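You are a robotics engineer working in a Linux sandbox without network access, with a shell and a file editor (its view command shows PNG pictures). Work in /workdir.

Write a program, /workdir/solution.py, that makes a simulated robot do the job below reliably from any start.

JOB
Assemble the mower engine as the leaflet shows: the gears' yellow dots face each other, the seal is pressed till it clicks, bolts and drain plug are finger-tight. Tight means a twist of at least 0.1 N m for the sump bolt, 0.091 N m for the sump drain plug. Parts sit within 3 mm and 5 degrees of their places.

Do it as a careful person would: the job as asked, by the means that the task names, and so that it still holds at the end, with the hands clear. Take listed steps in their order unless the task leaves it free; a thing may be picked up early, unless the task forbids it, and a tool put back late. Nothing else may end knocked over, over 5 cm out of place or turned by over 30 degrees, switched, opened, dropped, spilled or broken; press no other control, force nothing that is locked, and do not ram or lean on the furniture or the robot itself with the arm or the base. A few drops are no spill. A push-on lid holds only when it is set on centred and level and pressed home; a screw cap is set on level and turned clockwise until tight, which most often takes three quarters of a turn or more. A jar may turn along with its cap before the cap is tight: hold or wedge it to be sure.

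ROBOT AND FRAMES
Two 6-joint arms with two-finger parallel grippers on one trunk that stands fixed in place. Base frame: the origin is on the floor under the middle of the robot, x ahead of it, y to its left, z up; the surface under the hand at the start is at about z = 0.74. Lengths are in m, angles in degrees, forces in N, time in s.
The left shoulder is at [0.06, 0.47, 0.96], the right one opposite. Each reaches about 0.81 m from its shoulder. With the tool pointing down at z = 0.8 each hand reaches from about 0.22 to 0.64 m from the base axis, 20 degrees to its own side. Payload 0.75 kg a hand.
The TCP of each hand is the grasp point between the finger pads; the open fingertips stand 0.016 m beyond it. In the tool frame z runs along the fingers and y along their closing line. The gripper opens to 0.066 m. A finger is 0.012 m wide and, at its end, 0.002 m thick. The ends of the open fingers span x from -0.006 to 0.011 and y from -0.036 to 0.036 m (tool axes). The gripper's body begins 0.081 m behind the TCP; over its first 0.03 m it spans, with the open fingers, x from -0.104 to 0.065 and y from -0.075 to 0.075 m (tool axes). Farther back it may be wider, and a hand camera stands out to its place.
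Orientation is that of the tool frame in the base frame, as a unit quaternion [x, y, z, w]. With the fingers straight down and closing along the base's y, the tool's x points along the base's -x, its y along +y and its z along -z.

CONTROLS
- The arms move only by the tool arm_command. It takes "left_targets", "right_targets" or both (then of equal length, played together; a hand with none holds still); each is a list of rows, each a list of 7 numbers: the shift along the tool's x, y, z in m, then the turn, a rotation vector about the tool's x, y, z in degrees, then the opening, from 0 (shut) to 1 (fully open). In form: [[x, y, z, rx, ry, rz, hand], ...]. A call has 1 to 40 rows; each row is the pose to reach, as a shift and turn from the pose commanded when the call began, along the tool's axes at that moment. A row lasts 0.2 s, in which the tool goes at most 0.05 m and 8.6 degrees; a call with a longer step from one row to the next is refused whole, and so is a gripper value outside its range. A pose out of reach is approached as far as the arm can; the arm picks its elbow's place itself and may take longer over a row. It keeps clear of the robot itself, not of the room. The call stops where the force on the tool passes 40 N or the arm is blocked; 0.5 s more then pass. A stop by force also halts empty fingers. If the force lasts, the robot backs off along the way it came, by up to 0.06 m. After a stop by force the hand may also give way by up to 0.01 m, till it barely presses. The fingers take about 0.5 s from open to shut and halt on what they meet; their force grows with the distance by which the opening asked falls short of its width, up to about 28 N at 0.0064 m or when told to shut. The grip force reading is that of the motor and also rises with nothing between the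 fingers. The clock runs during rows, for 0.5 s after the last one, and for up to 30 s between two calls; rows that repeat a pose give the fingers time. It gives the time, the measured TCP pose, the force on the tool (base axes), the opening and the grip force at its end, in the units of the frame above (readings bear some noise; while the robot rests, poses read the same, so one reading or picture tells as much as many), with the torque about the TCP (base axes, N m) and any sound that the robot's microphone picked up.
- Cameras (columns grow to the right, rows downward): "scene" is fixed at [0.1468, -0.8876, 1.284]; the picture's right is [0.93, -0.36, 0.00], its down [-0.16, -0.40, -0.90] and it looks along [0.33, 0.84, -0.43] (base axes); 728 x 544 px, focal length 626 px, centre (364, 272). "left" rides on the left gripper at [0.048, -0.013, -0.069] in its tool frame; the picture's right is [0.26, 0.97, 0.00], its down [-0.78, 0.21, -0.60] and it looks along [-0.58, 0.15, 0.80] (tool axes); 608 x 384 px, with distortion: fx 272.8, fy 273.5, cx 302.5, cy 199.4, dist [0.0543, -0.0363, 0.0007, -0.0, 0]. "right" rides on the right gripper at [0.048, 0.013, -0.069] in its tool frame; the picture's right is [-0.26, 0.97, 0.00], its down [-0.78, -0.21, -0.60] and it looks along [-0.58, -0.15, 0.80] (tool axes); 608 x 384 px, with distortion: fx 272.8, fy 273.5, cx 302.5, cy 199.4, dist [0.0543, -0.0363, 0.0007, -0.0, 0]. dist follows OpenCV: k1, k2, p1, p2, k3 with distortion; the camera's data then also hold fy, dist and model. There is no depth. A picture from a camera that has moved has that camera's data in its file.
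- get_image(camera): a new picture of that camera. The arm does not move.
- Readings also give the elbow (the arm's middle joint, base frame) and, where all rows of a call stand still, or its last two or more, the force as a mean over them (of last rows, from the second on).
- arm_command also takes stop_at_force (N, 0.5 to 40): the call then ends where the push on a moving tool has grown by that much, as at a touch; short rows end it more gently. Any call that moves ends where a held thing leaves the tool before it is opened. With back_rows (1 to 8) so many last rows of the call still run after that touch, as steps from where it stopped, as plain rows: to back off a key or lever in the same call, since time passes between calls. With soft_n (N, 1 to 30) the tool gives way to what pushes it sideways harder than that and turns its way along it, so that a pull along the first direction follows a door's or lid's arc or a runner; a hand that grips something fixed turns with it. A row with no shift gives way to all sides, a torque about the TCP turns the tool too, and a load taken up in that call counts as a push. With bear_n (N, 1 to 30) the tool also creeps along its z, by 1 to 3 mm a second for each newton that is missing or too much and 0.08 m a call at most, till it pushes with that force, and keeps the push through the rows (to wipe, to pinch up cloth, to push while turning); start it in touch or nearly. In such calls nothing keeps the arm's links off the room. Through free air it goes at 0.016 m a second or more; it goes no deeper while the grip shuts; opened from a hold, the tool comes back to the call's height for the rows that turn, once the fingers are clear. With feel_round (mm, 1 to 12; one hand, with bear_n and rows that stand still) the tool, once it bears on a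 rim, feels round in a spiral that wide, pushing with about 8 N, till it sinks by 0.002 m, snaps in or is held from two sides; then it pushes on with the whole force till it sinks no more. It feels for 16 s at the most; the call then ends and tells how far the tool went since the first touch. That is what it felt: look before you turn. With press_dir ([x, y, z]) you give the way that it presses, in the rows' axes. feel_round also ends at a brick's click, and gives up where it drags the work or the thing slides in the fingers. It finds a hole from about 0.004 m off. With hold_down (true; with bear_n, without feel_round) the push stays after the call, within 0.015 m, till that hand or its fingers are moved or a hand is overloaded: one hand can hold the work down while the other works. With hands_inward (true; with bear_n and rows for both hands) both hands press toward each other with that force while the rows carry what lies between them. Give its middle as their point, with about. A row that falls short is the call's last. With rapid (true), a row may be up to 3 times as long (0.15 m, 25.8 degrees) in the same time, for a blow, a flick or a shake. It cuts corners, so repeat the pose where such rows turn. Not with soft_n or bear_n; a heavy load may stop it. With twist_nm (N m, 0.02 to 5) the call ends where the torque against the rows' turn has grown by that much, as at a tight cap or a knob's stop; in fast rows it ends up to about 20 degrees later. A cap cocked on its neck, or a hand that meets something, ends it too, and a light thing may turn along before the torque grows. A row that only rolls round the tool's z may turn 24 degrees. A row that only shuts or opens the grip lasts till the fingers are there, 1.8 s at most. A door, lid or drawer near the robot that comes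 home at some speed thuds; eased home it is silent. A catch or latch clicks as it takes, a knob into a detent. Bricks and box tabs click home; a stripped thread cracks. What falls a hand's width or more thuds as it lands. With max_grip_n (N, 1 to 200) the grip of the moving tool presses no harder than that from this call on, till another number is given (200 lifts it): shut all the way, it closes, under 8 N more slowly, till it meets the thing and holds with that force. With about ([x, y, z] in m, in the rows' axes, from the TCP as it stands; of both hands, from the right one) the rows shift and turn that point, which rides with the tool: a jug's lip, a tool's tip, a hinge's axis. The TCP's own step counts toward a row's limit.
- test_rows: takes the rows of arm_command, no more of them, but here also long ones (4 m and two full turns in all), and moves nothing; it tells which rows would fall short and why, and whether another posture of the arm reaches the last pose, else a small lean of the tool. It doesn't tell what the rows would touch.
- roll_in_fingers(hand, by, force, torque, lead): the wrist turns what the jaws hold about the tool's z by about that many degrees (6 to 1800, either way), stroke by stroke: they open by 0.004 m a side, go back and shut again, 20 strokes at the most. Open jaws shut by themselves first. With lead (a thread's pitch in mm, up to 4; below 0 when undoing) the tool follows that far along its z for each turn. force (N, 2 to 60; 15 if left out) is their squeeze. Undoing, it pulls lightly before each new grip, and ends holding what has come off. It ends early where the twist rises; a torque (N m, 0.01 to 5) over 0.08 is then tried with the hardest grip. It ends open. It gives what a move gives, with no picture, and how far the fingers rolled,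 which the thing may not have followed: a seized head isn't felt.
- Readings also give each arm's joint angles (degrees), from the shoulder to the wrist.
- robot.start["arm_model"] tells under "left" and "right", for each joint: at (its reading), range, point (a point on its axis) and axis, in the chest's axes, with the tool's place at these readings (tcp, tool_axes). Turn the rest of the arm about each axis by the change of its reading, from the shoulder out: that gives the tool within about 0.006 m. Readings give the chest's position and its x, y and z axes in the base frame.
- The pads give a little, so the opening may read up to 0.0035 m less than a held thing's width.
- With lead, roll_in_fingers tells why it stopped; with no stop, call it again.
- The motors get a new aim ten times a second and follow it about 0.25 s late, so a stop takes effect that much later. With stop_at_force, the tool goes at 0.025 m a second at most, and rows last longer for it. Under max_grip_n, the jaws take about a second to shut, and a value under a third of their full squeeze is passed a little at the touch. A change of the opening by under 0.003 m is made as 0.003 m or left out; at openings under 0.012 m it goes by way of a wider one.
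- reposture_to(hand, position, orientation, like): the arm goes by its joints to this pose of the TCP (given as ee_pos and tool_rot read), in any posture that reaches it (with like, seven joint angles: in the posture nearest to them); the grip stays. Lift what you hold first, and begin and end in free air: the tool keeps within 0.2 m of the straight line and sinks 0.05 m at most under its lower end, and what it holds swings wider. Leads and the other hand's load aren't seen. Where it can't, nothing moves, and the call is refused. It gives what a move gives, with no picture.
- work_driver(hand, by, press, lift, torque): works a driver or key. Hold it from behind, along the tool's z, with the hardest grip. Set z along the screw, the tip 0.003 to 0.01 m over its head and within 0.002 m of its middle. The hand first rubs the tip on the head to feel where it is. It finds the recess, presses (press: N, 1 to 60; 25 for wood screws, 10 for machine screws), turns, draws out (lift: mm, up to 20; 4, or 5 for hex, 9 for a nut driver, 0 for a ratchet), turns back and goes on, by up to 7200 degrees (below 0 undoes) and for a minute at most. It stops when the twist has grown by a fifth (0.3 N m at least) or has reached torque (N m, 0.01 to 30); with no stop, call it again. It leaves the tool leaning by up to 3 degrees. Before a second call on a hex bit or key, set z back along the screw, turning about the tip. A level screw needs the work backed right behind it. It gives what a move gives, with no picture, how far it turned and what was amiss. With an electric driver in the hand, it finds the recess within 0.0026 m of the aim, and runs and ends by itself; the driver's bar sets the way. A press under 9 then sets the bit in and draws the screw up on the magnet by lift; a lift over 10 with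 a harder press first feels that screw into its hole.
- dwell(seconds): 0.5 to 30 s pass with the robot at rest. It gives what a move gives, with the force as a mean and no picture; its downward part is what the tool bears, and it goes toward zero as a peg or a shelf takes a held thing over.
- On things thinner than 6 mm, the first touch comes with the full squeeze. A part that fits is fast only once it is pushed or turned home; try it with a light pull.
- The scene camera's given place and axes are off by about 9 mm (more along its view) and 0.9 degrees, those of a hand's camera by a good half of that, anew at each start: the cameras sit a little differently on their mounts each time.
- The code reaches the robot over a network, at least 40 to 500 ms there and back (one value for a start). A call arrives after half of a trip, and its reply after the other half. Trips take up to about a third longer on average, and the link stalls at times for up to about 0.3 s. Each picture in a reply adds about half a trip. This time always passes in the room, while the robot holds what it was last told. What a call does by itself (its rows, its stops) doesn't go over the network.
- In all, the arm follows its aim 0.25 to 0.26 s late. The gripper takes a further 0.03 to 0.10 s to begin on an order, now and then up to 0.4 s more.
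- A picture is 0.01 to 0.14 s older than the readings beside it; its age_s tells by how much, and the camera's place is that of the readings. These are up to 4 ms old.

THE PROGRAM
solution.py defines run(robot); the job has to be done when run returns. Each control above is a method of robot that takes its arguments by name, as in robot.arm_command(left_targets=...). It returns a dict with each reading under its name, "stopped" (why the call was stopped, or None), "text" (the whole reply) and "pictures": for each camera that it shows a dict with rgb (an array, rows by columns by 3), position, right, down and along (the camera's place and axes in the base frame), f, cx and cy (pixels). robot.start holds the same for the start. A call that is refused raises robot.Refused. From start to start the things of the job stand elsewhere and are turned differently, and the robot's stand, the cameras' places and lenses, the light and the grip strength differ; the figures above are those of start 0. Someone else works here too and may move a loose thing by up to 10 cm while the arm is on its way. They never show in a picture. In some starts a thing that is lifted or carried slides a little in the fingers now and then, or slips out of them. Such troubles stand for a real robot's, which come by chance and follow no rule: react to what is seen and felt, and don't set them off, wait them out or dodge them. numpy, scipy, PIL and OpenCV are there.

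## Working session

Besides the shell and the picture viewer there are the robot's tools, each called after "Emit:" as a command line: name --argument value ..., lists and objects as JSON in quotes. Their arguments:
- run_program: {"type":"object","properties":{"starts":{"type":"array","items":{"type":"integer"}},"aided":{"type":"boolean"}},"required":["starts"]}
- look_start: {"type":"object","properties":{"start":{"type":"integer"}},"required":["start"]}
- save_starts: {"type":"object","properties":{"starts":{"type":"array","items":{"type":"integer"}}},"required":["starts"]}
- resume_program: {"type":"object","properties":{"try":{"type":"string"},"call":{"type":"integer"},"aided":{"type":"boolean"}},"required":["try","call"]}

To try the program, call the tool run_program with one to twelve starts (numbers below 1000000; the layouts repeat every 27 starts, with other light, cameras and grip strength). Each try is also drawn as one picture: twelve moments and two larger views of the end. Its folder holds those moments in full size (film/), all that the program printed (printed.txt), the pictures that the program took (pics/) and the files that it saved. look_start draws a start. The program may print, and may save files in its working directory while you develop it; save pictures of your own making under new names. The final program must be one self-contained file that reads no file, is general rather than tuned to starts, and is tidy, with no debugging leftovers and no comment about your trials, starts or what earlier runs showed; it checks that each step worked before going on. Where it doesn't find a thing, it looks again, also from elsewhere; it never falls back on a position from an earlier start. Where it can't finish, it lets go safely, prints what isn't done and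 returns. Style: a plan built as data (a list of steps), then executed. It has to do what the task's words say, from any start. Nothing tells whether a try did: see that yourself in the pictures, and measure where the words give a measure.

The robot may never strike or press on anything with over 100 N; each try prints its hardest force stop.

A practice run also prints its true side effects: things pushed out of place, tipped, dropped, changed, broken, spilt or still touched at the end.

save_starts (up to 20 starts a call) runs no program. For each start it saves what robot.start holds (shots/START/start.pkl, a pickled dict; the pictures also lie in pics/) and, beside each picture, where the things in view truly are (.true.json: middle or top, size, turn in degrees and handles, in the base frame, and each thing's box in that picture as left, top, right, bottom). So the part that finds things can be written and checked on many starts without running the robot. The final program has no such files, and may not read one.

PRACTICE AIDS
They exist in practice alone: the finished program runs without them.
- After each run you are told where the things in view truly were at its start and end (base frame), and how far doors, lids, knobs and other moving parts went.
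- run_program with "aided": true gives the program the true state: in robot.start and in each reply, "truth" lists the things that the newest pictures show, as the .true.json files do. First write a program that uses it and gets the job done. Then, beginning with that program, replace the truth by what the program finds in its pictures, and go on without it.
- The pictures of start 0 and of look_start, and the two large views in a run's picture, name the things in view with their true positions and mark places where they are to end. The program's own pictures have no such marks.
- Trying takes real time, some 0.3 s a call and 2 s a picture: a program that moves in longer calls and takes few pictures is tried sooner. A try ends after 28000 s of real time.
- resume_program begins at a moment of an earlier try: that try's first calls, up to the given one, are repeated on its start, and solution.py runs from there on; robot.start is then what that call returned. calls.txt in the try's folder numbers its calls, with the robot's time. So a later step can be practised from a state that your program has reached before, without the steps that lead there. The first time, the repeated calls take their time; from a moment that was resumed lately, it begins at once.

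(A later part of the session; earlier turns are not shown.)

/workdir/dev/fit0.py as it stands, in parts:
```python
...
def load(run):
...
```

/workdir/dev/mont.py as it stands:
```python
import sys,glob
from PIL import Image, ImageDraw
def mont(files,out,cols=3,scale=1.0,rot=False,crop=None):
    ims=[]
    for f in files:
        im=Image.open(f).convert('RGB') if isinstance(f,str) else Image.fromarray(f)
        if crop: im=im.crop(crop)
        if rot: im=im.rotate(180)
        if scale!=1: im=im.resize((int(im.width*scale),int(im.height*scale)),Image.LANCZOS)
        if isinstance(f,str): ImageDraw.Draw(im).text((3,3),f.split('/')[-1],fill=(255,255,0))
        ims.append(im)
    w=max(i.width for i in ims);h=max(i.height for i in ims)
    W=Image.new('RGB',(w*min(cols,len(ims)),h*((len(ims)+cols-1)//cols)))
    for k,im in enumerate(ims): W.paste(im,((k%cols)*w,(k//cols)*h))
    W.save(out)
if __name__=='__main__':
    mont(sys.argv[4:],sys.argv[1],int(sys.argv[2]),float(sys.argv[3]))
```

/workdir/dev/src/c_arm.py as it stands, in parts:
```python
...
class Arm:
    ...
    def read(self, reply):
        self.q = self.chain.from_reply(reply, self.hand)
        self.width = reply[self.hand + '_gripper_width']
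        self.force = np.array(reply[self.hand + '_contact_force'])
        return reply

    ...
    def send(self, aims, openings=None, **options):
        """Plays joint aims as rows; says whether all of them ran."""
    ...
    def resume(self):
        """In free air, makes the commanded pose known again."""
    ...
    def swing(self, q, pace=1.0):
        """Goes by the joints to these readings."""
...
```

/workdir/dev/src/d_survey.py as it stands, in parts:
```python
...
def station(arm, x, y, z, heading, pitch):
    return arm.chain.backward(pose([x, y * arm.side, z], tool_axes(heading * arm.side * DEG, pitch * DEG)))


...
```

```bash
cd /workdir; cat dev/src/e_shapes.py dev/src/f_fit.py
```

```text
# ---------------------------------------------------------------------------- shapes

def circle(radius, at=(0, 0), count=None, phase=0.0):
    a = phase + np.linspace(0, 2 * np.pi, count or int(max(16, 4 * radius)), endpoint=False)
    return np.c_[np.cos(a), np.sin(a)] * np.reshape(radius, (-1, 1)) + at


def box(x0, x1, y0, y1):
    return np.array([(x0, y0), (x1, y0), (x1, y1), (x0, y1)], float)


def teeth(count, pitch_radius, phase=0.0):
    a = (np.arange(count)[:, None] + phase + [-0.33, -0.11, 0.11, 0.33]).ravel() * 2 * np.pi / count
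    return np.c_[np.cos(a), np.sin(a)] * (pitch_radius + np.tile([-1.7, 1.5, 1.5, -1.7], count))[:, None]


def belt(wheels, grown):
    """The outline of a belt round circles (x, y, radius), grown outward."""
    points = np.vstack([circle(r + grown, (x, y), 120) for x, y, r in wheels]).astype(np.float32)
    return cv2.convexHull(points)[:, 0].astype(float)


class Shape:
    """A solid as maps of its top and bottom, and the edges that show on it. It is drawn in millimetres."""

    CELL = 0.5

    def __init__(self, reach):
        self.reach = reach
        steps = np.arange(-reach, reach + self.CELL / 2, self.CELL)
        self.grid = np.stack(np.meshgrid(steps, steps, indexing='ij'), -1).astype(np.float32)
        self.top = np.full(self.grid.shape[:2], -1e3, np.float32)
        self.bottom = -self.top
        self.edges, self.walls = np.zeros((0, 9)), np.zeros((0, 6))

    def covered(self, outline):
        mask = np.zeros(self.top.shape, np.uint8)
        cv2.fillPoly(mask, [np.round((outline[:, ::-1] + self.reach) / self.CELL * 16).astype(np.int32)], 1, shift=4)
        return mask > 0

    def line(self, outline, z, outward=0.0, upward=1.0):
        """An edge along a closed, anticlockwise outline."""
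        sides = np.roll(outline, -1, 0) - outline
        ends = np.cumsum(norm(sides))
        count = int(np.clip(ends[-1] / 1.3, 14, 40 + ends[-1] / 3))
        way = (np.arange(count) + 0.5) * ends[-1] / count
        i = np.searchsorted(ends, way)
        along = unit(sides[i])
        points = outline[i] + sides[i] - along * (ends[i] - way)[:, None]
        one = np.ones(count)
        self.edges = np.vstack([self.edges, np.c_[points, z * one, along, 0 * one,
                                                  along[:, 1] * outward, -along[:, 0] * outward, upward * one]])
        return self

    def lathe(self, profile, at=(0, 0), shown=True):
        """A turned piece. Its profile (radius, height) runs outward along the bottom, up and back in."""
        profile = np.array(profile, float)
        radius = norm(self.grid - at)
        sides = np.roll(profile, -1, 0) - profile
        normals = unit(sides)[:, ::-1] * [1, -1]
        for (r, z), (dr, dz), normal, before in zip(profile, sides, normals, np.roll(normals, 1, 0)):
            if dr:
                part = (radius - r) / dr
                within = (part >= 0) & (part <= 1)
                self.top[within] = np.maximum(self.top, z + part * dz)[within]
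                self.bottom[within] = np.minimum(self.bottom, z + part * dz)[within]
            if shown and r and normal @ before < 0.9:
                self.line(circle(r, at, 90), z, *unit(normal + before))
            if shown and dz > 2.5 and normal[0] > 0.8:
                heights = (np.arange(int(dz / 1.3)) + 0.5) / int(dz / 1.3)
                self.walls = np.vstack([self.walls] + [(*at, r + t * dr, z + t * dz, *normal) for t in heights])
        return self

    def prism(self, outline, z0, z1, hollow=None, shown='top'):
        within = self.covered(outline)
        if hollow is not None:
            within &= ~self.covered(hollow)
            self.line(hollow, z1, -0.7, 0.7)
        self.top[within], self.bottom[within] = np.maximum(self.top[within], z1), np.minimum(self.bottom[within], z0)
        if 'top' in shown:
            self.line(outline, z1, 0.7, 0.7)
        if 'foot' in shown:
            self.line(outline, z0, 0.9, 0.4)
        if 'corners' in shown:
            for corner, z in itertools.product(outline, np.arange(z0 + 1, z1, 1.5)):
                self.edges = np.vstack([self.edges, (*corner, z, *UP, *unit(corner - outline.mean(0)), 0)])
        return self

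    def bore(self, radius, at, mouth, floor=-1e3):
        self.top[norm(self.grid - at) < radius] = floor
        return self.line(circle(radius, at, 90), mouth, -0.7, 0.7)

    def done(self):
        """Drops the edges that other pieces have buried."""
        points, outward = self.edges[:, :3], self.edges[:, 6:]
        beside = points + 0.9 * np.sign(norm(outward[:, :2]))[:, None] * unit(outward * [1, 1, 0]) - 0.4 * UP
        flush = (outward[:, 2] > 0) & (outward[:, 2] < 0.75) & (np.abs(self.heights(beside)[1] - points[:, 2]) < 0.05)
        concave = self.heights(points - 0.9 * outward * [1, 1, 0])[1] > points[:, 2] + 0.4
        self.edges = self.edges[~(flush & ~concave) & ~self.holds(points + outward)]
        solid = self.top > self.bottom
        corners = np.vstack([np.c_[self.grid[solid], face[solid]] for face in (self.top, self.bottom)])
        self.low, self.high = corners.min(0) * MM, corners.max(0) * MM
        del self.grid
        return self

    def heights(self, points):
        i, j = (np.clip((points[..., k] + self.reach) / self.CELL + 0.5, 0, len(self.top) - 1).astype(int) for k in (0, 1))
        return self.bottom[i, j], self.top[i, j]

    def holds(self, points):
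        bottom, top = self.heights(points)
        return (points[..., 2] > bottom) & (points[..., 2] < top)

    def blocks(self, points, eye):
        """Which of these points the solid hides from the eye; all in metres, in its own frame."""
        way = unit(eye - points) + 1e-9
        near, far = (self.low - points) / way, (self.high - points) / way
        enter = np.maximum(np.minimum(near, far).max(1), 0)
        leave = np.minimum(np.maximum(near, far).min(1), norm(eye - points))
        hidden = leave > enter
        if hidden.any():
            count = int(np.clip((leave - enter).max() / (1.2 * MM), 4, 60))
            steps = enter[hidden, None] + (leave - enter)[hidden, None] * (np.arange(count) + 0.5) / count
            hidden[hidden] = self.holds((points[hidden, None] + way[hidden, None] * steps[..., None]) / MM).any(1)
        return hidden

    def outline(self, eye):
        """The edges and contours that the eye sees: points and directions, in metres."""
        centre, radius, z, out, up = self.walls[:, :2], *self.walls[:, 2:].T
        to_eye = eye[:2] / MM - centre
        cosine = (out * radius - up * (eye[2] / MM - z)) / (out * norm(to_eye) + 1e-9)
        edges = [self.edges]
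        for side in (-1, 1):
            a = bearing(to_eye.T) + side * np.arccos(np.clip(cosine, -1, 1))
            u = np.c_[np.cos(a), np.sin(a)]
            contour = np.c_[centre + u * radius[:, None], z, -u * up[:, None], out, u * out[:, None], up]
            edges.append(contour[np.abs(cosine) < 0.9])
        edges = np.vstack(edges)
        edges = edges[~self.blocks((edges[:, :3] + 0.6 * edges[:, 6:]) * MM, eye)]
        return edges[:, :3] * MM, edges[:, 3:6]


def tube(inner, outer, z0, z1):
    return [(inner, z0), (outer, z0), (outer, z1), (inner, z1)]


def hexagon(across_flats):
    return circle(across_flats / np.sqrt(3), count=6)


# The engine's frame stands on the bench under the crank, with x toward the cylinder.
CAM_AT, GOVERNOR_AT, PLUG_AT = (24.25, -53.3), (-37.1, -47.3), (-46.25, -19.45)
DOWELS_AT = [(6.8, 59.1), (-4.2, -99.8)]
BOLTS_AT = [(-46.1, 37.45), (60.8, -92.35), (52.85, 27.5), (-56.8, -79.15)]
WALL = [(0, 0, 55), (*CAM_AT, 49), (*GOVERNOR_AT, 32.5)]
RIM = 71.7


def flange(z0, z1, hollow, shown='top'):
    shape = Shape(165 if z0 else 112).prism(belt(WALL, 3.35), z0, z1, belt(WALL, -3.35) if hollow else None, shown)
    for at in DOWELS_AT + BOLTS_AT:
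        shape.prism(circle(9.5, at, 60), z0, z1, shown=shown)
    return shape


def crankcase():
    shape = flange(12, RIM, True).prism(box(-93, 99, -127, 82), 0, 12, shown='').prism(belt(WALL, 0), 12, 20, shown='')
    shape.prism(box(57, 156, -26, 26), 20, 66, shown='').prism(box(87, 155, -43, 43), 0, 71, shown='')
    shape.prism(belt([(-3, 0, 38), (22, 0, 18)], 0), 20, 58, shown='')
    shape.lathe([(0, 58), (15, 58), (15, 61.6), (11, 61.6), (11, 117.9), (9, 119.9), (9, 142.9), (6.9, 146), (0, 146)])
    shape.lathe(tube(7.15, 12.2, 20, 39), CAM_AT)
    shape.lathe([(0, 20), (8, 20), (8, 62.8), (3, 62.8), (3, 84.5), (2, 86.5), (0, 86.5)], GOVERNOR_AT)
    for at in DOWELS_AT + BOLTS_AT:
        shape.bore(5.2 if at in DOWELS_AT else 4.25, at, RIM, 58)
    return shape.done()


def gasket():
    shape = flange(0, 1.8, True)
    for at in DOWELS_AT + BOLTS_AT:
        shape.bore(5.6 if at in DOWELS_AT else 4.8, at, 1.8)
    return shape.done()


def cover():
    shape = flange(0, 24.7, False, 'top foot').lathe(tube(0, 10, 24.7, 32.6), CAM_AT).lathe(tube(0, 11.3, 24.7, 30.3), PLUG_AT)
    shape.lathe([(0, 24.7), (23, 24.7), (23, 40.2), (18.3, 40.2), (17.7, 34.5), (0, 34.5)])
    for at in BOLTS_AT:
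        shape.bore(4.47, at, 24.7)
    return shape.bore(11.4, (0, 0), 34.5).bore(6.15, PLUG_AT, 30.3).done()


def camshaft():
    shape = Shape(43).lathe([(0, 0), (4.7, 0), (7, 3), (7, 14), (0, 14)]).lathe(tube(0, 9, 14, 37), shown=False)
    shape.lathe(tube(0, 39, 37, 47), shown=False).line(teeth(52, 39, 0.5), 47).line(circle(3.3, (34, 0)), 47)
    shape.lathe([(0, 47), (10, 47), (10, 49.5), (7, 49.5), (7, 73), (4.7, 76), (0, 76)])
    for at in circle(24.5, count=4, phase=np.pi / 4):
        shape.bore(4.6, at, 47, 46)
    return shape.done()


def governor():
    shape = Shape(26).lathe(tube(3.2, 22.5, 0, 8), shown=False).line(teeth(30, 22.5), 8).lathe(tube(3.2, 6.3, 8, 10.6))
    return shape.prism(box(9, 18.5, -5, 5), 8, 19).prism(box(-18.5, -9, -5, 5), 8, 19).done()


def shapes():
    return {
        'crankcase': crankcase(), 'gasket': gasket(), 'cover': cover(), 'camshaft': camshaft(), 'governor gear': governor(),
        'timing gear': Shape(23).lathe(tube(11.2, 19.5, 0, 14), shown=False).line(teeth(26, 19.5), 14)
                                .bore(11.2, (0, 0), 14).line(circle(2.7, (16.6, 0)), 14).done(),
        'sleeve': Shape(8).lathe([(3.2, 0), (5.9, 0), (6.05, 17), (0, 17), (0, 14), (3.2, 14)]).done(),
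        'washer': Shape(19).lathe(tube(11.4, 17.85, 0, 1.8), shown=False).line(circle(11.4), 1.8).line(circle(17.85), 1.8).done(),
        'bearing': Shape(23).lathe(tube(11.15, 22, 0, 12)).line(circle(14.2), 12).line(circle(19.05), 12).done(),
        'dowel': Shape(7).lathe([(0, 0), (3.9, 0), (5, 1.5), (5, 18.5), (3.9, 20), (0, 20)]).done(),
        'seal': Shape(19).lathe([(11.3, 0), (17, 0), (17.9, 1), (17.9, 7.5), (17.5, 8), (12.5, 8), (11.3, 5)]).line(circle(14.25), 8).line(circle(16.25), 8).done(),
        'pulley': Shape(29).lathe([(9.15, 0), (27, 0), (27, 2), (20, 11), (27, 18.5), (27, 20), (14, 20), (14, 22.9), (9.15, 22.9)]).done(),
        'rack': Shape(132).prism(box(-38.5, 38.5, -128, 128), 0, 12).prism(box(6, 38.5, -35, 128), 12, 24).done(),
        'plug': Shape(12).lathe([(0, 0), (4.5, 0), (6, 3), (6, 8.6), (10.3, 8.6), (10.3, 10.2), (0, 10.2)])
                         .prism(hexagon(16), 10.2, 19.8, shown='top corners foot').done(),
        'bolt': Shape(11).lathe([(0, 0), (2.7, 0), (4, 4), (4, 37), (8.5, 37), (8.5, 38.7), (0, 38.7)])
                         .prism(hexagon(13), 38.7, 49, shown='top corners').done(),
    }


SHAPES = shapes()


# ---------------------------------------------------------------------------- fitting shapes to pictures

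class Thing:
    def __init__(self, kind, T, score=0.0):
        self.kind, self.shape, self.T, self.score = kind, SHAPES[kind], T, score

    @property
    def middle(self):
        return carry(self.T, (self.shape.low + self.shape.high) / 2)

    @property
    def radius(self):
        return norm(self.shape.high - self.shape.low) / 2

    def blocks(self, points, eye):
        back = inverse(self.T)
        return self.shape.blocks(carry(back, points), carry(back, eye))


def visible(points, view, others):
    seen = view.sees(view.project(points), 4) & ((points - view.eye) @ view.T[:3, 2] > 0.02)
    if seen.any():
        middle = points[seen].mean(0)
        way, spread = middle - view.eye, norm(points[seen] - middle).max()
        for other in others:
            nearest = view.eye + way * np.clip((other.middle - view.eye) @ way / (way @ way), 0, 1)
            if seen.any() and norm(nearest - other.middle) < other.radius + spread:
                seen[seen] = ~other.blocks(points[seen] + 1.2 * MM * unit(view.eye - points[seen]), view.eye)
    return seen


class Sighting:
    """The edges of a thing that one picture should show, and the picture's contrast around them."""

    BLEND = np.array([[0.33, 0.4, 0.27], [0.8, -0.8, 0], [0.3, 0.3, -0.6]], np.float32)

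    def __init__(self, thing, view, others, reach):
        points, along = thing.shape.outline(carry(inverse(thing.T), view.eye))
        seen = visible(carry(thing.T, points), view, others)
        self.view, self.points, self.along, self.count = view, points[seen], along[seen], seen.sum()
        self.pixel = (thing.middle - view.eye) @ view.T[:3, 2] / view.focal[0]
        if self.count:
            uv, pad = view.project(carry(thing.T, self.points)), min(reach / abs(self.pixel), 150) + 8
            self.corner = np.maximum(uv.min(0) - pad, 0).astype(int)
            right, bottom = (uv.max(0) + pad).astype(int)
            self.image = np.sqrt(view.rgb[self.corner[1]:bottom, self.corner[0]:right] + np.float32(6)) @ self.BLEND.T

    def lay(self, T):
        """The edges' pixels, their normals, and how the pixels follow a nudge of the thing."""
        points = carry(T, self.points)
        uv = self.view.project(points)
        slope = np.stack([self.view.project(points + 1e-5 * e) - uv for e in np.eye(3)], -1) * 1e5
        along = unit(np.einsum('nij,nj->ni', slope, self.along @ T[:3, :3].T))
        follow = np.concatenate([slope, np.cross((points - T[:3, 3])[:, None], slope)], 2)
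        return uv - self.corner, along[:, ::-1] * [1, -1], follow

    def blur(self, sigma):
        smooth = cv2.GaussianBlur(self.image, (0, 0), sigma)
        du, dv = (cv2.Sobel(smooth, cv2.CV_32F, 1 - k, k, scale=np.hypot(sigma, 1) / 8) for k in (0, 1))
        self.tensor = np.stack([(du * du).sum(2), (du * dv).sum(2), (dv * dv).sum(2)], -1)

    def answer(self, uv, normal):
        """From 0 to 1, how well the picture shows an edge with this normal at each pixel."""
        a, b, c = np.moveaxis(sample(self.tensor, uv), -1, 0)
        across = np.maximum(a * normal[..., 0] ** 2 + 2 * b * normal[..., 0] * normal[..., 1] + c * normal[..., 1] ** 2, 0)
        return across / (across + 4 * np.maximum(a + c - across, 0) + 0.04)

    def nearest_edges(self, uv, normal, reach):
        """How far along its normal each edge lies from one in the picture, and how clear that one is."""
        steps = np.arange(-reach - 1.5, reach + 1.6, 0.5)
        line = uv[:, None] + normal[:, None] * steps[:, None]
        profile = sum(sample(self.image, line + normal[:, None, ::-1] * [k, -k]) for k in (-0.8, 0, 0.8)) / 3
        strength, steps = norm(profile[:, 3:] - profile[:, :-3]), steps[:-3] + 0.75
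        left, here, right = strength[:, :-2], strength[:, 1:-1], strength[:, 2:]
        clear = here ** 2 / (here ** 2 + 0.25) * (here >= left) * (here >= right)
        best = np.arange(len(uv)), (clear * np.sqrt(here) * np.exp(-(steps[1:-1] / reach) ** 2 * 1.5)).argmax(1)
        between = (right - left)[best] / np.maximum((2 * here - left - right)[best], 1e-6) / 4
        return steps[1:-1][best[1]] + np.clip(between, -0.25, 0.25), clear[best]


def sightings(thing, views, others=(), reach=4 * MM, most=6):
    """The pictures that show a thing best."""
    def merit(view):
        return unit(view.eye - thing.middle)[2] - 4 * norm(view.eye - thing.middle)

    found, others = [], [o for o in others if o is not thing]
    corners = thing.middle + circle(thing.radius * 0.5, count=4) @ np.eye(3)[:2]
    for view in sorted(views, key=merit, reverse=True):
        if len(found) < most and visible(corners, view, ()).any():
            sighting = Sighting(thing, view, others, reach)
            found += [sighting] if sighting.count > 7 else []
    return found


def search(T, sights, steps, grain):
    """Scores each nudge of a pose by how its edges fall on those in the pictures."""
    total, count = np.zeros(len(steps)), 1e-9
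    for s in sights:
        s.blur(max(0.6, 0.6 * grain / s.pixel))
        uv, normal, follow = (a[::1 + s.count // 150] for a in s.lay(T))
        total += s.answer(uv + np.einsum('nij,kj->kni', follow, steps), normal).mean(1) * min(s.count, 60)
        count += min(s.count, 60)
    return total / count


def refine(T, sights, freedom, reaches=(3, 2, 1.5, 1.5)):
    """Draws a pose onto the pictures' edges. The rows of freedom are the nudges that are likely."""
    start, amount = T, np.zeros(len(freedom))
    for reach in reaches:
        rows, misses, weights = [np.zeros((0, len(freedom)))], [[]], [[]]
        for s in sights:
            uv, normal, follow = s.lay(T)
            miss, clear = s.nearest_edges(uv, normal, reach)
            rows.append(np.einsum('ni,nij->nj', normal, follow) @ freedom.T)
            misses.append(miss)
            weights.append(clear * min(1.0, (60 / s.count) ** 0.5))
        J, miss, clear = np.vstack(rows), np.concatenate(misses), np.concatenate(weights)
        step = np.zeros(len(freedom))
        for _ in range(4):
            w = 2 * clear / (1 + ((miss - J @ step) / (0.35 * reach)) ** 2) ** 1.5
            step = np.linalg.solve((J.T * w) @ J + np.eye(len(step)), (J.T * w) @ miss - amount)
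        amount += step
        T = nudged(start, amount @ freedom)
    return T


def freedom(shift=(0, 0, 0), turn=(0, 0, 0), axes=np.eye(3)):
    """Likely shifts (mm) and turns (degrees) along and about these axes."""
    rows = np.kron(np.eye(2), axes.T) * np.r_[np.multiply(shift, MM), np.multiply(turn, DEG)][:, None]
    return rows[rows.any(1)]


def level_steps(reach, grain):
    steps = np.arange(-round(reach / grain), round(reach / grain) + 1) * grain
    return np.array([(x, y, 0, 0, 0, 0) for x in steps for y in steps if np.hypot(x, y) <= reach * 1.1])


class Fingertips:
    """The edges of the open fingers that stand out in their own camera's pictures."""

    def __init__(self, view):
        ends = np.array([corners[[[0, 1], [2, 5], [3, 7]]] for corners in finger_corners(view.width)]).reshape(-1, 2, 3)
        along = np.repeat(ends[:, 1] - ends[:, 0], 20, 0)
        self.edges = np.repeat(ends[:, 0], 20, 0) + along * np.tile(np.linspace(0.05, 0.8, 20), 6)[:, None], unit(along)
        self.T, self.middle, self.shape = view.tool, view.tool[:3, 3], self

    def outline(self, eye):
        return self.edges


def find_fingertips(arm, views):
    """Places the fingers in front of their camera; they are what stays sharp in the mean of its pictures."""
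    own = [v for v in views if v.arm is arm]
    mean = copy.copy(own[-1])
    mean.rgb, mean.hidden = sum(v.rgb.astype(np.float32) for v in own) / len(own), None
    sights = [Sighting(Fingertips(mean), mean, (), 6 * MM)]
    steps = np.array(list(itertools.product(np.arange(-3, 3.1, 0.5) * MM, repeat=3))) @ np.eye(6)[:3]
    T = nudged(mean.tool, steps[search(mean.tool, sights, steps, 0.5 * MM).argmax()])
    T = refine(T, sights, freedom((2, 2, 2), (0, 0, 0.1), T[:3, :3]))
    arm.tips = arm.tips @ inverse(mean.tool) @ T
    for v in own:
        arm.place(v)
```

```bash
cd /workdir; cat > dev/x_servo.py <<'EOF'
import sys; sys.path.insert(0,'/workdir/dev')
import os; os.environ['OMP_NUM_THREADS']='1'
from lib import *
def run(robot):
    arms=[Arm(robot,h) for h in ('left','right')]
    for arm in arms:
        arm.resume(); arm.swing(station(arm,*PARK))
    rng=np.random.default_rng(1); L=[]
    arm=arms[1]
    def log(tag,**k): L.append(dict(tag=tag,aim=arm.aim.copy(),q=arm.q.copy(),f=arm.force.copy(),t=arm.reply['t'],**k))
    for ip,place in enumerate([(0.45,-0.1,0.96,40,10),(0.45,-0.45,0.93,0,0)]):
        q0=station(arm,*place); arm.swing(q0); a0=arm.aim.copy()
        # staircase
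        for sgn in (1,-1):
            arm.send([a0-sgn*3*arm.PLAY]*3); arm.send([a0]*3); log('stair0',ip=ip,sgn=sgn)
            for k in range(1,16):
                arm.send([a0+sgn*k*0.08*DEG]); log('stair',ip=ip,sgn=sgn)
            for k in range(2):
                arm.reply=arm.read(robot.dwell(seconds=3)); log('dwell',ip=ip,sgn=sgn)
        # degauss
        for per,amp,n in ((2,3,16),(4,2.5,24),(4,2.5,40),(6,2,36)):
            for rep in range(5):
                d=rng.choice([-1,1],6); arm.send([a0+d*3*arm.PLAY]*3)
                t=np.arange(n); w=np.cos(2*np.pi*t/per)*amp*(1-t/(n-1))
                arm.send([a0+x*arm.PLAY*rng.choice([1],6) for x in w]); log('degauss',ip=ip,per=per,n=n)
        # slow ramps
        for n in (4,10,25):
            for rep in range(6):
                d=np.array([1,1,1,1,1,1])*(1 if rep%2 else -1); off=rng.uniform(-1,1,6)*DEG
                arm.send([a0+off-d*2.5*DEG]*3)
                arm.send([a0+off-d*2.5*DEG*(1-k/n) for k in range(1,n+1)]); log('ramp',ip=ip,n=n,d=d[0])
    pickle.dump(L,open('servo.pkl','wb'))
EOF
cp dev/x_servo.py solution.py
```

```text
(no output)
```

Emit:
run_program --starts '[0,3]' --aided true

```text
start 0: the program crashed; ended at 62 s after 45 calls; force stops 0; side effects: none; picture: runs/015_start0/film.png
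truly, at the start (base frame, m): timing gear middle [0.321, -0.13, 0.747], turned 56.0 degrees; camshaft middle [0.602, -0.079, 0.778], turned 105.0 degrees; governor gear middle [0.34, -0.286, 0.749], turned 101.0 degrees; governor sleeve middle [0.498, -0.42, 0.749], turned 20.0 degrees; thrust washer middle [0.413, -0.202, 0.741], turned 61.0 degrees; ball bearing middle [0.447, -0.086, 0.746], turned 23.0 degrees; dowel pin middle [0.307, -0.367, 0.75], turned 51.0 degrees; dowel pin middle [0.368, -0.218, 0.75], turned 77.0 degrees; sump gasket middle [0.4, 0.309, 0.755], turned -119.0 degrees; sump cover middle [0.642, 0.371, 0.76], turned 68.0 degrees; drive pulley middle [0.741, -0.351, 0.751], turned -69.0 degrees; oil seal middle [0.436, -0.171, 0.744], turned 70.0 degrees; sump drain plug middle [0.39, -0.393, 0.75], turned 127.0 degrees; sump bolt middle [0.679, -0.244, 0.746], turned -24.0 degrees; sump bolt middle [0.322, -0.012, 0.746], turned -134.0 degrees; sump bolt middle [0.65, -0.324, 0.747], turned 106.0 degrees
truly, at the end (base frame, m): timing gear middle [0.321, -0.13, 0.747], turned 56.0 degrees; camshaft middle [0.602, -0.079, 0.778], turned 105.0 degrees; governor gear middle [0.34, -0.286, 0.749], turned 101.0 degrees; governor sleeve middle [0.498, -0.42, 0.749], turned 20.0 degrees; thrust washer middle [0.413, -0.202, 0.741], turned 61.0 degrees; ball bearing middle [0.447, -0.086, 0.746], turned 23.0 degrees; dowel pin middle [0.307, -0.367, 0.75], turned 51.0 degrees; dowel pin middle [0.368, -0.218, 0.75], turned 77.0 degrees; sump gasket middle [0.4, 0.309, 0.755], turned -119.0 degrees; sump cover middle [0.642, 0.371, 0.76], turned 68.0 degrees; drive pulley middle [0.741, -0.351, 0.751], turned -69.0 degrees; oil seal middle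 [0.436, -0.171, 0.744], turned 70.0 degrees; sump drain plug middle [0.39, -0.393, 0.75], turned 127.0 degrees; sump bolt middle [0.679, -0.244, 0.746], turned -24.0 degrees; sump bolt middle [0.322, -0.012, 0.746], turned -134.0 degrees; sump bolt middle [0.65, -0.324, 0.747], turned 106.0 degrees
Traceback (most recent call last):
  File "solution.py", line 25, in run
    arm.send([a0+x*arm.PLAY*rng.choice([1],6) for x in w]); log('degauss',ip=ip,per=per,n=n)
    ~~~~~~~~^^^^^^^^^^^^^^^^^^^^^^^^^^^^^^^^^^^^^^^^^^^^^^
  File "/workdir/dev/src/c_arm.py", line 77, in send
    self.reply = self.read(self.robot.arm_command(**{self.hand + '_targets': rows}, **options))
                           ~~~~~~~~~~~~~~~~~~~~~~^^^^^^^^^^^^^^^^^^^^^^^^^^^^^^^^^^^^^^^^^^^^^
Refused: row 2 steps farther than a row can; nothing moved

start 3: the program crashed; ended at 65 s after 45 calls; force stops 0; side effects: none; picture: runs/015_start3/film.png
truly, at the start (base frame, m): timing gear middle [0.431, -0.2, 0.747], turned -153.0 degrees; camshaft middle [0.643, -0.378, 0.778], turned 62.0 degrees; governor gear middle [0.609, -0.122, 0.749], turned 91.0 degrees; governor sleeve middle [0.516, -0.434, 0.749], turned 118.0 degrees; thrust washer middle [0.43, -0.125, 0.741], turned -10.0 degrees; ball bearing middle [0.534, 0.173, 0.746], turned -38.0 degrees; dowel pin middle [0.559, -0.444, 0.75], turned 126.0 degrees; dowel pin middle [0.401, -0.267, 0.75], turned -92.0 degrees; sump gasket middle [0.377, 0.305, 0.755], turned -84.0 degrees; sump cover middle [0.664, 0.33, 0.76], turned -114.0 degrees; drive pulley middle [0.327, -0.439, 0.751], turned 175.0 degrees; oil seal middle [0.317, -0.353, 0.744], turned -114.0 degrees; sump drain plug middle [0.337, -0.234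, 0.75], turned 18.0 degrees; sump bolt middle [0.427, -0.329, 0.746], turned -43.0 degrees; sump bolt middle [0.452, 0.155, 0.746], turned -86.0 degrees; sump bolt middle [0.357, -0.162, 0.747], turned -169.0 degrees
truly, at the end (base frame, m): timing gear middle [0.431, -0.2, 0.747], turned -153.0 degrees; camshaft middle [0.643, -0.378, 0.778], turned 62.0 degrees; governor gear middle [0.609, -0.122, 0.749], turned 91.0 degrees; governor sleeve middle [0.516, -0.434, 0.749], turned 118.0 degrees; thrust washer middle [0.43, -0.125, 0.741], turned -10.0 degrees; ball bearing middle [0.534, 0.173, 0.746], turned -38.0 degrees; dowel pin middle [0.559, -0.444, 0.75], turned 126.0 degrees; dowel pin middle [0.401, -0.267, 0.75], turned -92.0 degrees; sump gasket middle [0.377, 0.305, 0.755], turned -84.0 degrees; sump cover middle [0.664, 0.33, 0.76], turned -114.0 degrees; drive pulley middle [0.327, -0.439, 0.751], turned 175.0 degrees; oil seal middle [0.317, -0.353, 0.744], turned -114.0 degrees; sump drain plug middle [0.337, -0.234, 0.75], turned 18.0 degrees; sump bolt middle [0.427, -0.329, 0.746], turned -43.0 degrees; sump bolt middle [0.452, 0.155, 0.746], turned -86.0 degrees; sump bolt middle [0.357, -0.162, 0.747], turned -169.0 degrees
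Traceback (most recent call last):
  File "solution.py", line 25, in run
    arm.send([a0+x*arm.PLAY*rng.choice([1],6) for x in w]); log('degauss',ip=ip,per=per,n=n)
    ~~~~~~~~^^^^^^^^^^^^^^^^^^^^^^^^^^^^^^^^^^^^^^^^^^^^^^
  File "/workdir/dev/src/c_arm.py", line 77, in send
    self.reply = self.read(self.robot.arm_command(**{self.hand + '_targets': rows}, **options))
                           ~~~~~~~~~~~~~~~~~~~~~~^^^^^^^^^^^^^^^^^^^^^^^^^^^^^^^^^^^^^^^^^^^^^
Refused: row 2 steps farther than a row can; nothing moved
```

```bash
cd /workdir; sed -i 's/((2,3,16),(4,2.5,24),(4,2.5,40),(6,2,36))/((2,1.8,16),(4,2.5,24),(4,2.5,40),(6,2,36))/; s/arm.send(\[a0+d\*3\*arm.PLAY\]\*3)/arm.send([a0,a0+d*1.5*arm.PLAY]+[a0+d*3*arm.PLAY]*2+[a0+d*1.5*arm.PLAY,a0])/; s/arm.send(\[a0+off-d\*2.5\*DEG\]\*3)/arm.swing(q0+off-d*2.5*DEG)/; s/arm.send(\[a0-sgn\*3\*arm.PLAY\]\*3)/arm.send([a0]+[a0-sgn*3*arm.PLAY]*3)/' dev/x_servo.py
python - <<'EOF'
import re
s=open('/workdir/dev/x_servo.py').read()
s=s.replace("def run(robot):","L=[]\ndef run(robot):\n    try: go(robot)\n    finally: pickle.dump(L,open('servo.pkl','wb'))\ndef go(robot):").replace("; L=[]","")
s=s.replace("arm.send([a0]+[a0-sgn*3*arm.PLAY]*3); arm.send([a0]*3)","arm.send([a0-sgn*k*arm.PLAY for k in (0,1,2,3,3,3)]); arm.send([a0-sgn*k*arm.PLAY for k in (2,1,0,0)])")
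s=s.replace("arm.send([a0+d*3*arm.PLAY]*3)","pass").replace("d=rng.choice([-1,1],6); arm.send([a0,","d=rng.choice([-1,1],6); arm.swing(q0); arm.send([a0,")
open('/workdir/dev/x_servo.py','w').write(s)
EOF
cp dev/x_servo.py solution.py; sed -n 15,40p solution.py
```

```text
    for ip,place in enumerate([(0.45,-0.1,0.96,40,10),(0.45,-0.45,0.93,0,0)]):
        q0=station(arm,*place); arm.swing(q0); a0=arm.aim.copy()
        # staircase
        for sgn in (1,-1):
            arm.send([a0-sgn*k*arm.PLAY for k in (0,1,2,3,3,3)]); arm.send([a0-sgn*k*arm.PLAY for k in (2,1,0,0)]); log('stair0',ip=ip,sgn=sgn)
            for k in range(1,16):
                arm.send([a0+sgn*k*0.08*DEG]); log('stair',ip=ip,sgn=sgn)
            for k in range(2):
                arm.reply=arm.read(robot.dwell(seconds=3)); log('dwell',ip=ip,sgn=sgn)
        # degauss
        for per,amp,n in ((2,1.8,16),(4,2.5,24),(4,2.5,40),(6,2,36)):
            for rep in range(5):
                d=rng.choice([-1,1],6); arm.swing(q0); arm.send([a0,a0+d*1.5*arm.PLAY]+[a0+d*3*arm.PLAY]*2+[a0+d*1.5*arm.PLAY,a0])
                t=np.arange(n); w=np.cos(2*np.pi*t/per)*amp*(1-t/(n-1))
                arm.send([a0+x*arm.PLAY*rng.choice([1],6) for x in w]); log('degauss',ip=ip,per=per,n=n)
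        # slow ramps
        for n in (4,10,25):
            for rep in range(6):
                d=np.array([1,1,1,1,1,1])*(1 if rep%2 else -1); off=rng.uniform(-1,1,6)*DEG
                arm.swing(q0+off-d*2.5*DEG)
                arm.send([a0+off-d*2.5*DEG*(1-k/n) for k in range(1,n+1)]); log('ramp',ip=ip,n=n,d=d[0])
    pickle.dump(L,open('servo.pkl','wb'))
```

Emit:
run_program --starts '[0]' --aided true

```text
start 0: the program ran to its end; ended at 666 s after 274 calls; force stops 0; side effects: none; picture: runs/016_start0/film.png
truly, at the start (base frame, m): timing gear middle [0.321, -0.13, 0.747], turned 56.0 degrees; camshaft middle [0.602, -0.079, 0.778], turned 105.0 degrees; governor gear middle [0.34, -0.286, 0.749], turned 101.0 degrees; governor sleeve middle [0.498, -0.42, 0.749], turned 20.0 degrees; thrust washer middle [0.413, -0.202, 0.741], turned 61.0 degrees; ball bearing middle [0.447, -0.086, 0.746], turned 23.0 degrees; dowel pin middle [0.307, -0.367, 0.75], turned 51.0 degrees; dowel pin middle [0.368, -0.218, 0.75], turned 77.0 degrees; sump gasket middle [0.4, 0.309, 0.755], turned -119.0 degrees; sump cover middle [0.642, 0.371, 0.76], turned 68.0 degrees; drive pulley middle [0.741, -0.351, 0.751], turned -69.0 degrees; oil seal middle [0.436, -0.171, 0.744], turned 70.0 degrees; sump drain plug middle [0.39, -0.393, 0.75], turned 127.0 degrees; sump bolt middle [0.679, -0.244, 0.746], turned -24.0 degrees; sump bolt middle [0.322, -0.012, 0.746], turned -134.0 degrees; sump bolt middle [0.65, -0.324, 0.747], turned 106.0 degrees
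truly, at the end (base frame, m): timing gear middle [0.321, -0.13, 0.747], turned 56.0 degrees; camshaft middle [0.602, -0.079, 0.778], turned 105.0 degrees; governor gear middle [0.34, -0.286, 0.749], turned 101.0 degrees; governor sleeve middle [0.498, -0.42, 0.749], turned 20.0 degrees; thrust washer middle [0.413, -0.202, 0.741], turned 61.0 degrees; ball bearing middle [0.447, -0.086, 0.746], turned 23.0 degrees; dowel pin middle [0.307, -0.367, 0.75], turned 51.0 degrees; dowel pin middle [0.368, -0.218, 0.75], turned 77.0 degrees; sump gasket middle [0.4, 0.309, 0.755], turned -119.0 degrees; sump cover middle [0.642, 0.371, 0.76], turned 68.0 degrees; drive pulley middle [0.741, -0.351, 0.751], turned -69.0 degrees; oil seal middle [0.436, -0.171, 0.744], turned 70.0 degrees; sump drain plug middle [0.39, -0.393, 0.75], turned 127.0 degrees; sump bolt middle [0.322, -0.012, 0.746], turned -134.0 degrees; sump bolt middle [0.65, -0.324, 0.747], turned 106.0 degrees; sump bolt middle [0.588, 0.02, 0.746], turned -79.0 degrees
```

```bash
cd /workdir; cat > dev/t_servo.py <<'EOF'
from lib import *
L=pickle.load(open('/workdir/runs/016_start0/servo.pkl','rb'))
for ip in (0,1):
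  for sgn in (1,-1):
    E=[e for e in L if e['tag'] in('stair0','stair','dwell') and e['ip']==ip and e['sgn']==sgn]
    print('ip',ip,'sgn',sgn,'start err',(E[0]['q']-E[0]['aim'])/DEG)
    print(np.array([(e['q']-E[0]['q'])/DEG*sgn for e in E]).T)
  for per,n in ((2,16),(4,24),(4,40),(6,36)):
    E=np.array([(e['q']-e['aim'])/DEG for e in L if e['tag']=='degauss' and e['ip']==ip and e['per']==per and e['n']==n]);print('degauss',per,n,E.mean(0),E.std(0))
  for n in (4,10,25):
   for d in (1,-1):
    E=np.array([(e['q']-e['aim'])/DEG for e in L if e['tag']=='ramp' and e['ip']==ip and e['n']==n and e['d']==d]);print('ramp',n,d,E.mean(0),E.std(0))
EOF
cd dev; python t_servo.py
```

```text
ip 0 sgn 1 start err [ 0.08  0.37  0.05 -0.29 -0.05  0.14]
[[ 0.   -0.01 -0.    0.01  0.19  0.29  0.29  0.51  0.53  0.57  0.68  0.73  0.73  0.88  0.92  1.    1.01  1.04]
 [ 0.    0.03  0.38  0.42  0.52  0.53  0.55  0.53  0.66  0.8   0.84  1.11  1.11  1.09  1.14  1.16  1.31  1.39]
 [ 0.    0.07  0.01  0.1   0.08  0.41  0.43  1.01  1.01  0.98  1.06  1.08  1.08  1.34  1.28  1.3   1.32  1.23]
 [ 0.    0.1   0.48  0.5   0.47  0.49  0.54  0.44  0.54  0.59  0.63  1.06  1.06  1.11  1.13  1.29  1.33  1.34]
 [ 0.    0.    0.65  0.62  0.58  0.49  0.61  0.4   0.67  0.83  0.86  1.34  1.32  1.42  1.6   1.4   1.61  1.7 ]
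 [ 0.   -0.   -0.01 -0.01  0.13  0.29  0.32  0.53  0.51  0.59  0.7   0.71  0.71  0.8   0.91  0.92  0.93  0.9 ]]
ip 0 sgn -1 start err [ 0.17  2.08  0.47  0.01  0.6  -0.14]
[[-0.    0.17  0.36  0.37  0.41  0.44  0.49  0.72  0.73  0.76  0.89  0.95  1.09  1.16  1.3   1.31  1.31  1.3 ]
 [-0.    0.22  0.3   0.33  0.32  0.34  0.38  0.75  0.74  0.76  0.73  0.83  0.85  1.07  1.24  1.27  1.32  1.41]
 [-0.    0.07  0.01  0.11  0.51  0.63  0.68  0.65  0.74  0.77  0.88  0.83  1.03  0.97  1.07  1.1   1.24  1.33]
 [-0.    0.05 -0.02  0.08  0.2   0.31  0.43  0.45  0.45  0.54  0.55  0.62  0.77  0.86  0.8   0.93  1.01  1.03]
 [-0.    0.31  0.48  0.44  0.35  0.42  0.43  0.85  0.84  1.11  0.98  1.07  1.03  1.32  1.38  1.46  1.42  1.44]
 [-0.    0.11  0.29  0.31  0.32  0.41  0.41  0.62  0.7   0.71  0.81  0.91  1.01  1.11  1.19  1.21  1.21  1.21]]
degauss 2 16 [ 0.01  1.43  0.31  0.01  0.15 -0.06] [0.05 0.25 0.26 0.05 0.26 0.18]
degauss 4 24 [ 0.02  1.34  0.2   0.05  0.37 -0.01] [0.06 0.09 0.12 0.06 0.16 0.17]
degauss 4 40 [ 0.01  1.19  0.22 -0.01  0.38 -0.05] [0.05 0.09 0.14 0.05 0.27 0.14]
degauss 6 36 [ 0.01  1.29  0.13  0.08  0.54 -0.13] [0.05 0.11 0.06 0.06 0.08 0.15]
ramp 4 1 [-0.15  0.57 -0.17 -0.18 -0.08 -0.19] [0.09 0.05 0.16 0.04 0.11 0.16]
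ramp 4 -1 [0.15 2.16 0.6  0.07 0.68 0.17] [0.18 0.07 0.33 0.16 0.14 0.19]
ramp 10 1 [-0.07  0.55 -0.28 -0.1   0.2  -0.01] [0.06 0.07 0.18 0.05 0.22 0.08]
ramp 10 -1 [0.14 2.2  0.56 0.17 0.45 0.14] [0.08 0.02 0.05 0.09 0.06 0.08]
ramp 25 1 [-0.15  0.52  0.02 -0.12  0.07 -0.06] [0.06 0.12 0.28 0.21 0.18 0.09]
ramp 25 -1 [0.21 2.18 0.47 0.07 0.49 0.09] [0.04 0.09 0.11 0.08 0.25 0.13]
ip 1 sgn 1 start err [-0.26  0.33 -0.23 -0.18  0.04 -0.33]
[[0.   0.11 0.27 0.33 0.45 0.57 0.6  0.77 0.91 0.92 0.94 1.04 1.25 1.44 1.44 1.51 1.5  1.56]
 [0.   0.02 0.03 0.16 0.24 0.44 0.43 0.44 0.63 0.64 0.77 0.78 0.87 1.09 1.09 1.08 1.17 1.22]
 [0.   0.17 0.38 0.4  0.48 0.55 0.84 0.89 0.86 0.88 0.93 0.97 0.98 1.   1.07 1.37 1.42 1.46]
 [0.   0.03 0.   0.28 0.31 0.31 0.63 0.58 0.59 0.6  0.91 0.93 0.86 0.92 0.92 1.24 1.23 1.18]
 [0.   0.02 0.13 0.13 0.31 0.41 0.4  0.62 0.83 0.84 0.81 0.96 1.11 1.13 1.12 1.14 1.25 1.27]
 [0.   0.1  0.21 0.41 0.41 0.59 0.6  0.69 0.8  0.8  0.91 1.01 1.21 1.51 1.51 1.6  1.6  1.62]]
ip 1 sgn -1 start err [0.22 1.38 0.32 0.01 0.57 0.07]
[[-0.    0.11  0.16  0.32  0.55  0.53  0.57  0.62  0.62  0.66  0.73  1.02  1.    1.    1.01  1.14  1.16  1.16]
 [-0.    0.01  0.02  0.03  0.08  0.23  0.25  0.3   0.31  0.46  0.51  0.59  0.69  0.72  0.87  1.08  1.15  1.26]
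 [-0.    0.04  0.07  0.09  0.15  0.14  0.19  0.39  0.43  0.46  0.53  0.82  0.83  0.87  0.88  0.94  1.    1.01]
 [-0.    0.04  0.11  0.12  0.09  0.11  0.6   0.6   0.6   0.63  0.62  0.6   1.1   1.08  1.09  1.1   1.13  1.13]
 [-0.   -0.01  0.4   0.4   0.69  0.72  0.73  0.67  0.66  0.8   0.78  0.83  1.08  1.27  1.29  1.49  1.57  1.59]
 [-0.    0.12  0.21  0.3   0.42  0.42  0.49  0.5   0.5   0.51  0.5   0.72  0.8   0.78  0.81  0.89  0.89  0.89]]
degauss 2 16 [ 0.05  1.05  0.16 -0.18  0.4  -0.03] [0.09 0.15 0.13 0.05 0.12 0.09]
degauss 4 24 [ 0.05  1.03  0.17 -0.19  0.39 -0.01] [0.06 0.07 0.11 0.07 0.18 0.08]
degauss 4 40 [ 0.06  1.    0.1  -0.18  0.39 -0.05] [0.06 0.12 0.11 0.05 0.09 0.08]
degauss 6 36 [ 0.02  1.01  0.07 -0.15  0.45 -0.02] [0.07 0.1  0.04 0.05 0.13 0.1 ]
ramp 4 1 [-0.29  0.32 -0.27 -0.13  0.12 -0.37] [0.01 0.02 0.15 0.04 0.1  0.14]
ramp 4 -1 [ 0.12  1.66  0.69 -0.04  0.57  0.14] [0.07 0.08 0.15 0.11 0.13 0.21]
ramp 10 1 [-0.12  0.38 -0.33 -0.37  0.25 -0.24] [0.04 0.12 0.11 0.13 0.06 0.11]
ramp 10 -1 [0.1  1.77 0.56 0.07 0.56 0.24] [0.08 0.07 0.07 0.13 0.03 0.11]
ramp 25 1 [-0.12  0.41 -0.24 -0.2   0.27 -0.18] [0.02 0.12 0.07 0.14 0.1  0.04]
ramp 25 -1 [0.04 1.71 0.48 0.2  0.58 0.15] [0.1  0.09 0.14 0.09 0.1  0.13]
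```

```bash
cd /workdir
python - <<'EOF'
import pickle,json
D=pickle.load(open('/workdir/data/s0.pkl','rb'))
print(D['truth0'][0]); print(D['truth0'][1]); print(D['truth0'][8]);print(D['truth0'][13])
import glob
print(glob.glob('/workdir/shots/5/pics/*'))
for n in (5,9,1):
  for f in glob.glob(f'/workdir/shots/{n}/pics/*scene*.true.json'):
    t=json.load(open(f)); 
    for e in (t if isinstance(t,list) else t['things']):
        if any(k in e['name'] for k in('cam','plug','bolt')): print(n,{k:v for k,v in e.items() if k!='box'})
EOF
```

```text
{'name': 'timing gear', 'centre': [0.321, -0.13, 0.747], 'size': [0.038, 0.038, 0.014], 'yaw': 56.0, 'tilt': 0, 'foot_top_z': [0.74, 0.754]}
{'name': 'camshaft', 'centre': [0.602, -0.079, 0.778], 'size': [0.077, 0.077, 0.076], 'yaw': 105.0, 'tilt': 0, 'foot_top_z': [0.74, 0.816]}
{'name': 'sump gasket', 'centre': [0.4, 0.309, 0.755], 'size': [0.177, 0.149, 0.002], 'yaw': -119.0, 'tilt': 0, 'foot_top_z': [0.754, 0.755]}
{'name': 'sump bolt', 'centre': [0.679, -0.244, 0.746], 'size': [0.017, 0.017, 0.049], 'yaw': -24.0, 'tilt': 82, 'foot_top_z': [0.733, 0.76]}
['/workdir/shots/5/pics/000_scene.png', '/workdir/shots/5/pics/000_left.json', '/workdir/shots/5/pics/000_left.png', '/workdir/shots/5/pics/000_scene.json', '/workdir/shots/5/pics/000_scene.true.json', '/workdir/shots/5/pics/000_right.true.json', '/workdir/shots/5/pics/000_right.png', '/workdir/shots/5/pics/000_left.true.json', '/workdir/shots/5/pics/000_right.json']
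5 {'name': 'camshaft', 'centre': [0.554, -0.473, 0.778], 'size': [0.077, 0.077, 0.076], 'yaw': -76.0, 'tilt': 0, 'foot_top_z': [0.74, 0.816]}
5 {'name': 'sump drain plug', 'centre': [0.654, -0.406, 0.75], 'size': [0.021, 0.021, 0.02], 'yaw': 56.0, 'tilt': 104, 'foot_top_z': [0.738, 0.763]}
5 {'name': 'sump bolt', 'centre': [0.345, -0.137, 0.746], 'size': [0.017, 0.017, 0.049], 'yaw': 154.0, 'tilt': 82, 'foot_top_z': [0.733, 0.76]}
5 {'name': 'sump bolt', 'centre': [0.316, 0.055, 0.747], 'size': [0.017, 0.017, 0.049], 'yaw': -68.0, 'tilt': 82, 'foot_top_z': [0.735, 0.758]}
5 {'name': 'sump bolt', 'centre': [0.442, -0.22, 0.747], 'size': [0.017, 0.017, 0.049], 'yaw': -92.0, 'tilt': 82, 'foot_top_z': [0.735, 0.758]}
9 {'name': 'camshaft', 'centre': [0.551, -0.264, 0.769], 'size': [0.077, 0.077, 0.076], 'yaw': -72.0, 'tilt': 50, 'foot_top_z': [0.71, 0.827]}
9 {'name': 'sump drain plug', 'centre': [0.373, -0.15, 0.75], 'size': [0.021, 0.021, 0.02], 'yaw': -161.0, 'tilt': 0, 'foot_top_z': [0.74, 0.76]}
9 {'name': 'sump bolt', 'centre': [0.555, 0.068, 0.747], 'size': [0.017, 0.017, 0.049], 'yaw': -37.0, 'tilt': 82, 'foot_top_z': [0.735, 0.758]}
9 {'name': 'sump bolt', 'centre': [0.567, -0.146, 0.747], 'size': [0.017, 0.017, 0.049], 'yaw': -119.0, 'tilt': 82, 'foot_top_z': [0.735, 0.758]}
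9 {'name': 'sump bolt', 'centre': [0.267, -0.038, 0.747], 'size': [0.017, 0.017, 0.049], 'yaw': 171.0, 'tilt': 82, 'foot_top_z': [0.735, 0.758]}
1 {'name': 'camshaft', 'centre': [0.479, -0.296, 0.783], 'size': [0.077, 0.077, 0.076], 'yaw': -35.0, 'tilt': 0, 'foot_top_z': [0.745, 0.821]}
1 {'name': 'sump drain plug', 'centre': [0.483, -0.041, 0.75], 'size': [0.021, 0.021, 0.02], 'yaw': -172.0, 'tilt': 0, 'foot_top_z': [0.74, 0.76]}
1 {'name': 'sump bolt', 'centre': [0.537, -0.012, 0.747], 'size': [0.017, 0.017, 0.049], 'yaw': -143.0, 'tilt': 82, 'foot_top_z': [0.735, 0.758]}
1 {'name': 'sump bolt', 'centre': [0.502, 0.209, 0.747], 'size': [0.017, 0.017, 0.049], 'yaw': -70.0, 'tilt': 82, 'foot_top_z': [0.735, 0.758]}
1 {'name': 'sump bolt', 'centre': [0.552, 0.061, 0.747], 'size': [0.017, 0.017, 0.049], 'yaw': 61.0, 'tilt': 82, 'foot_top_z': [0.735, 0.758]}
```

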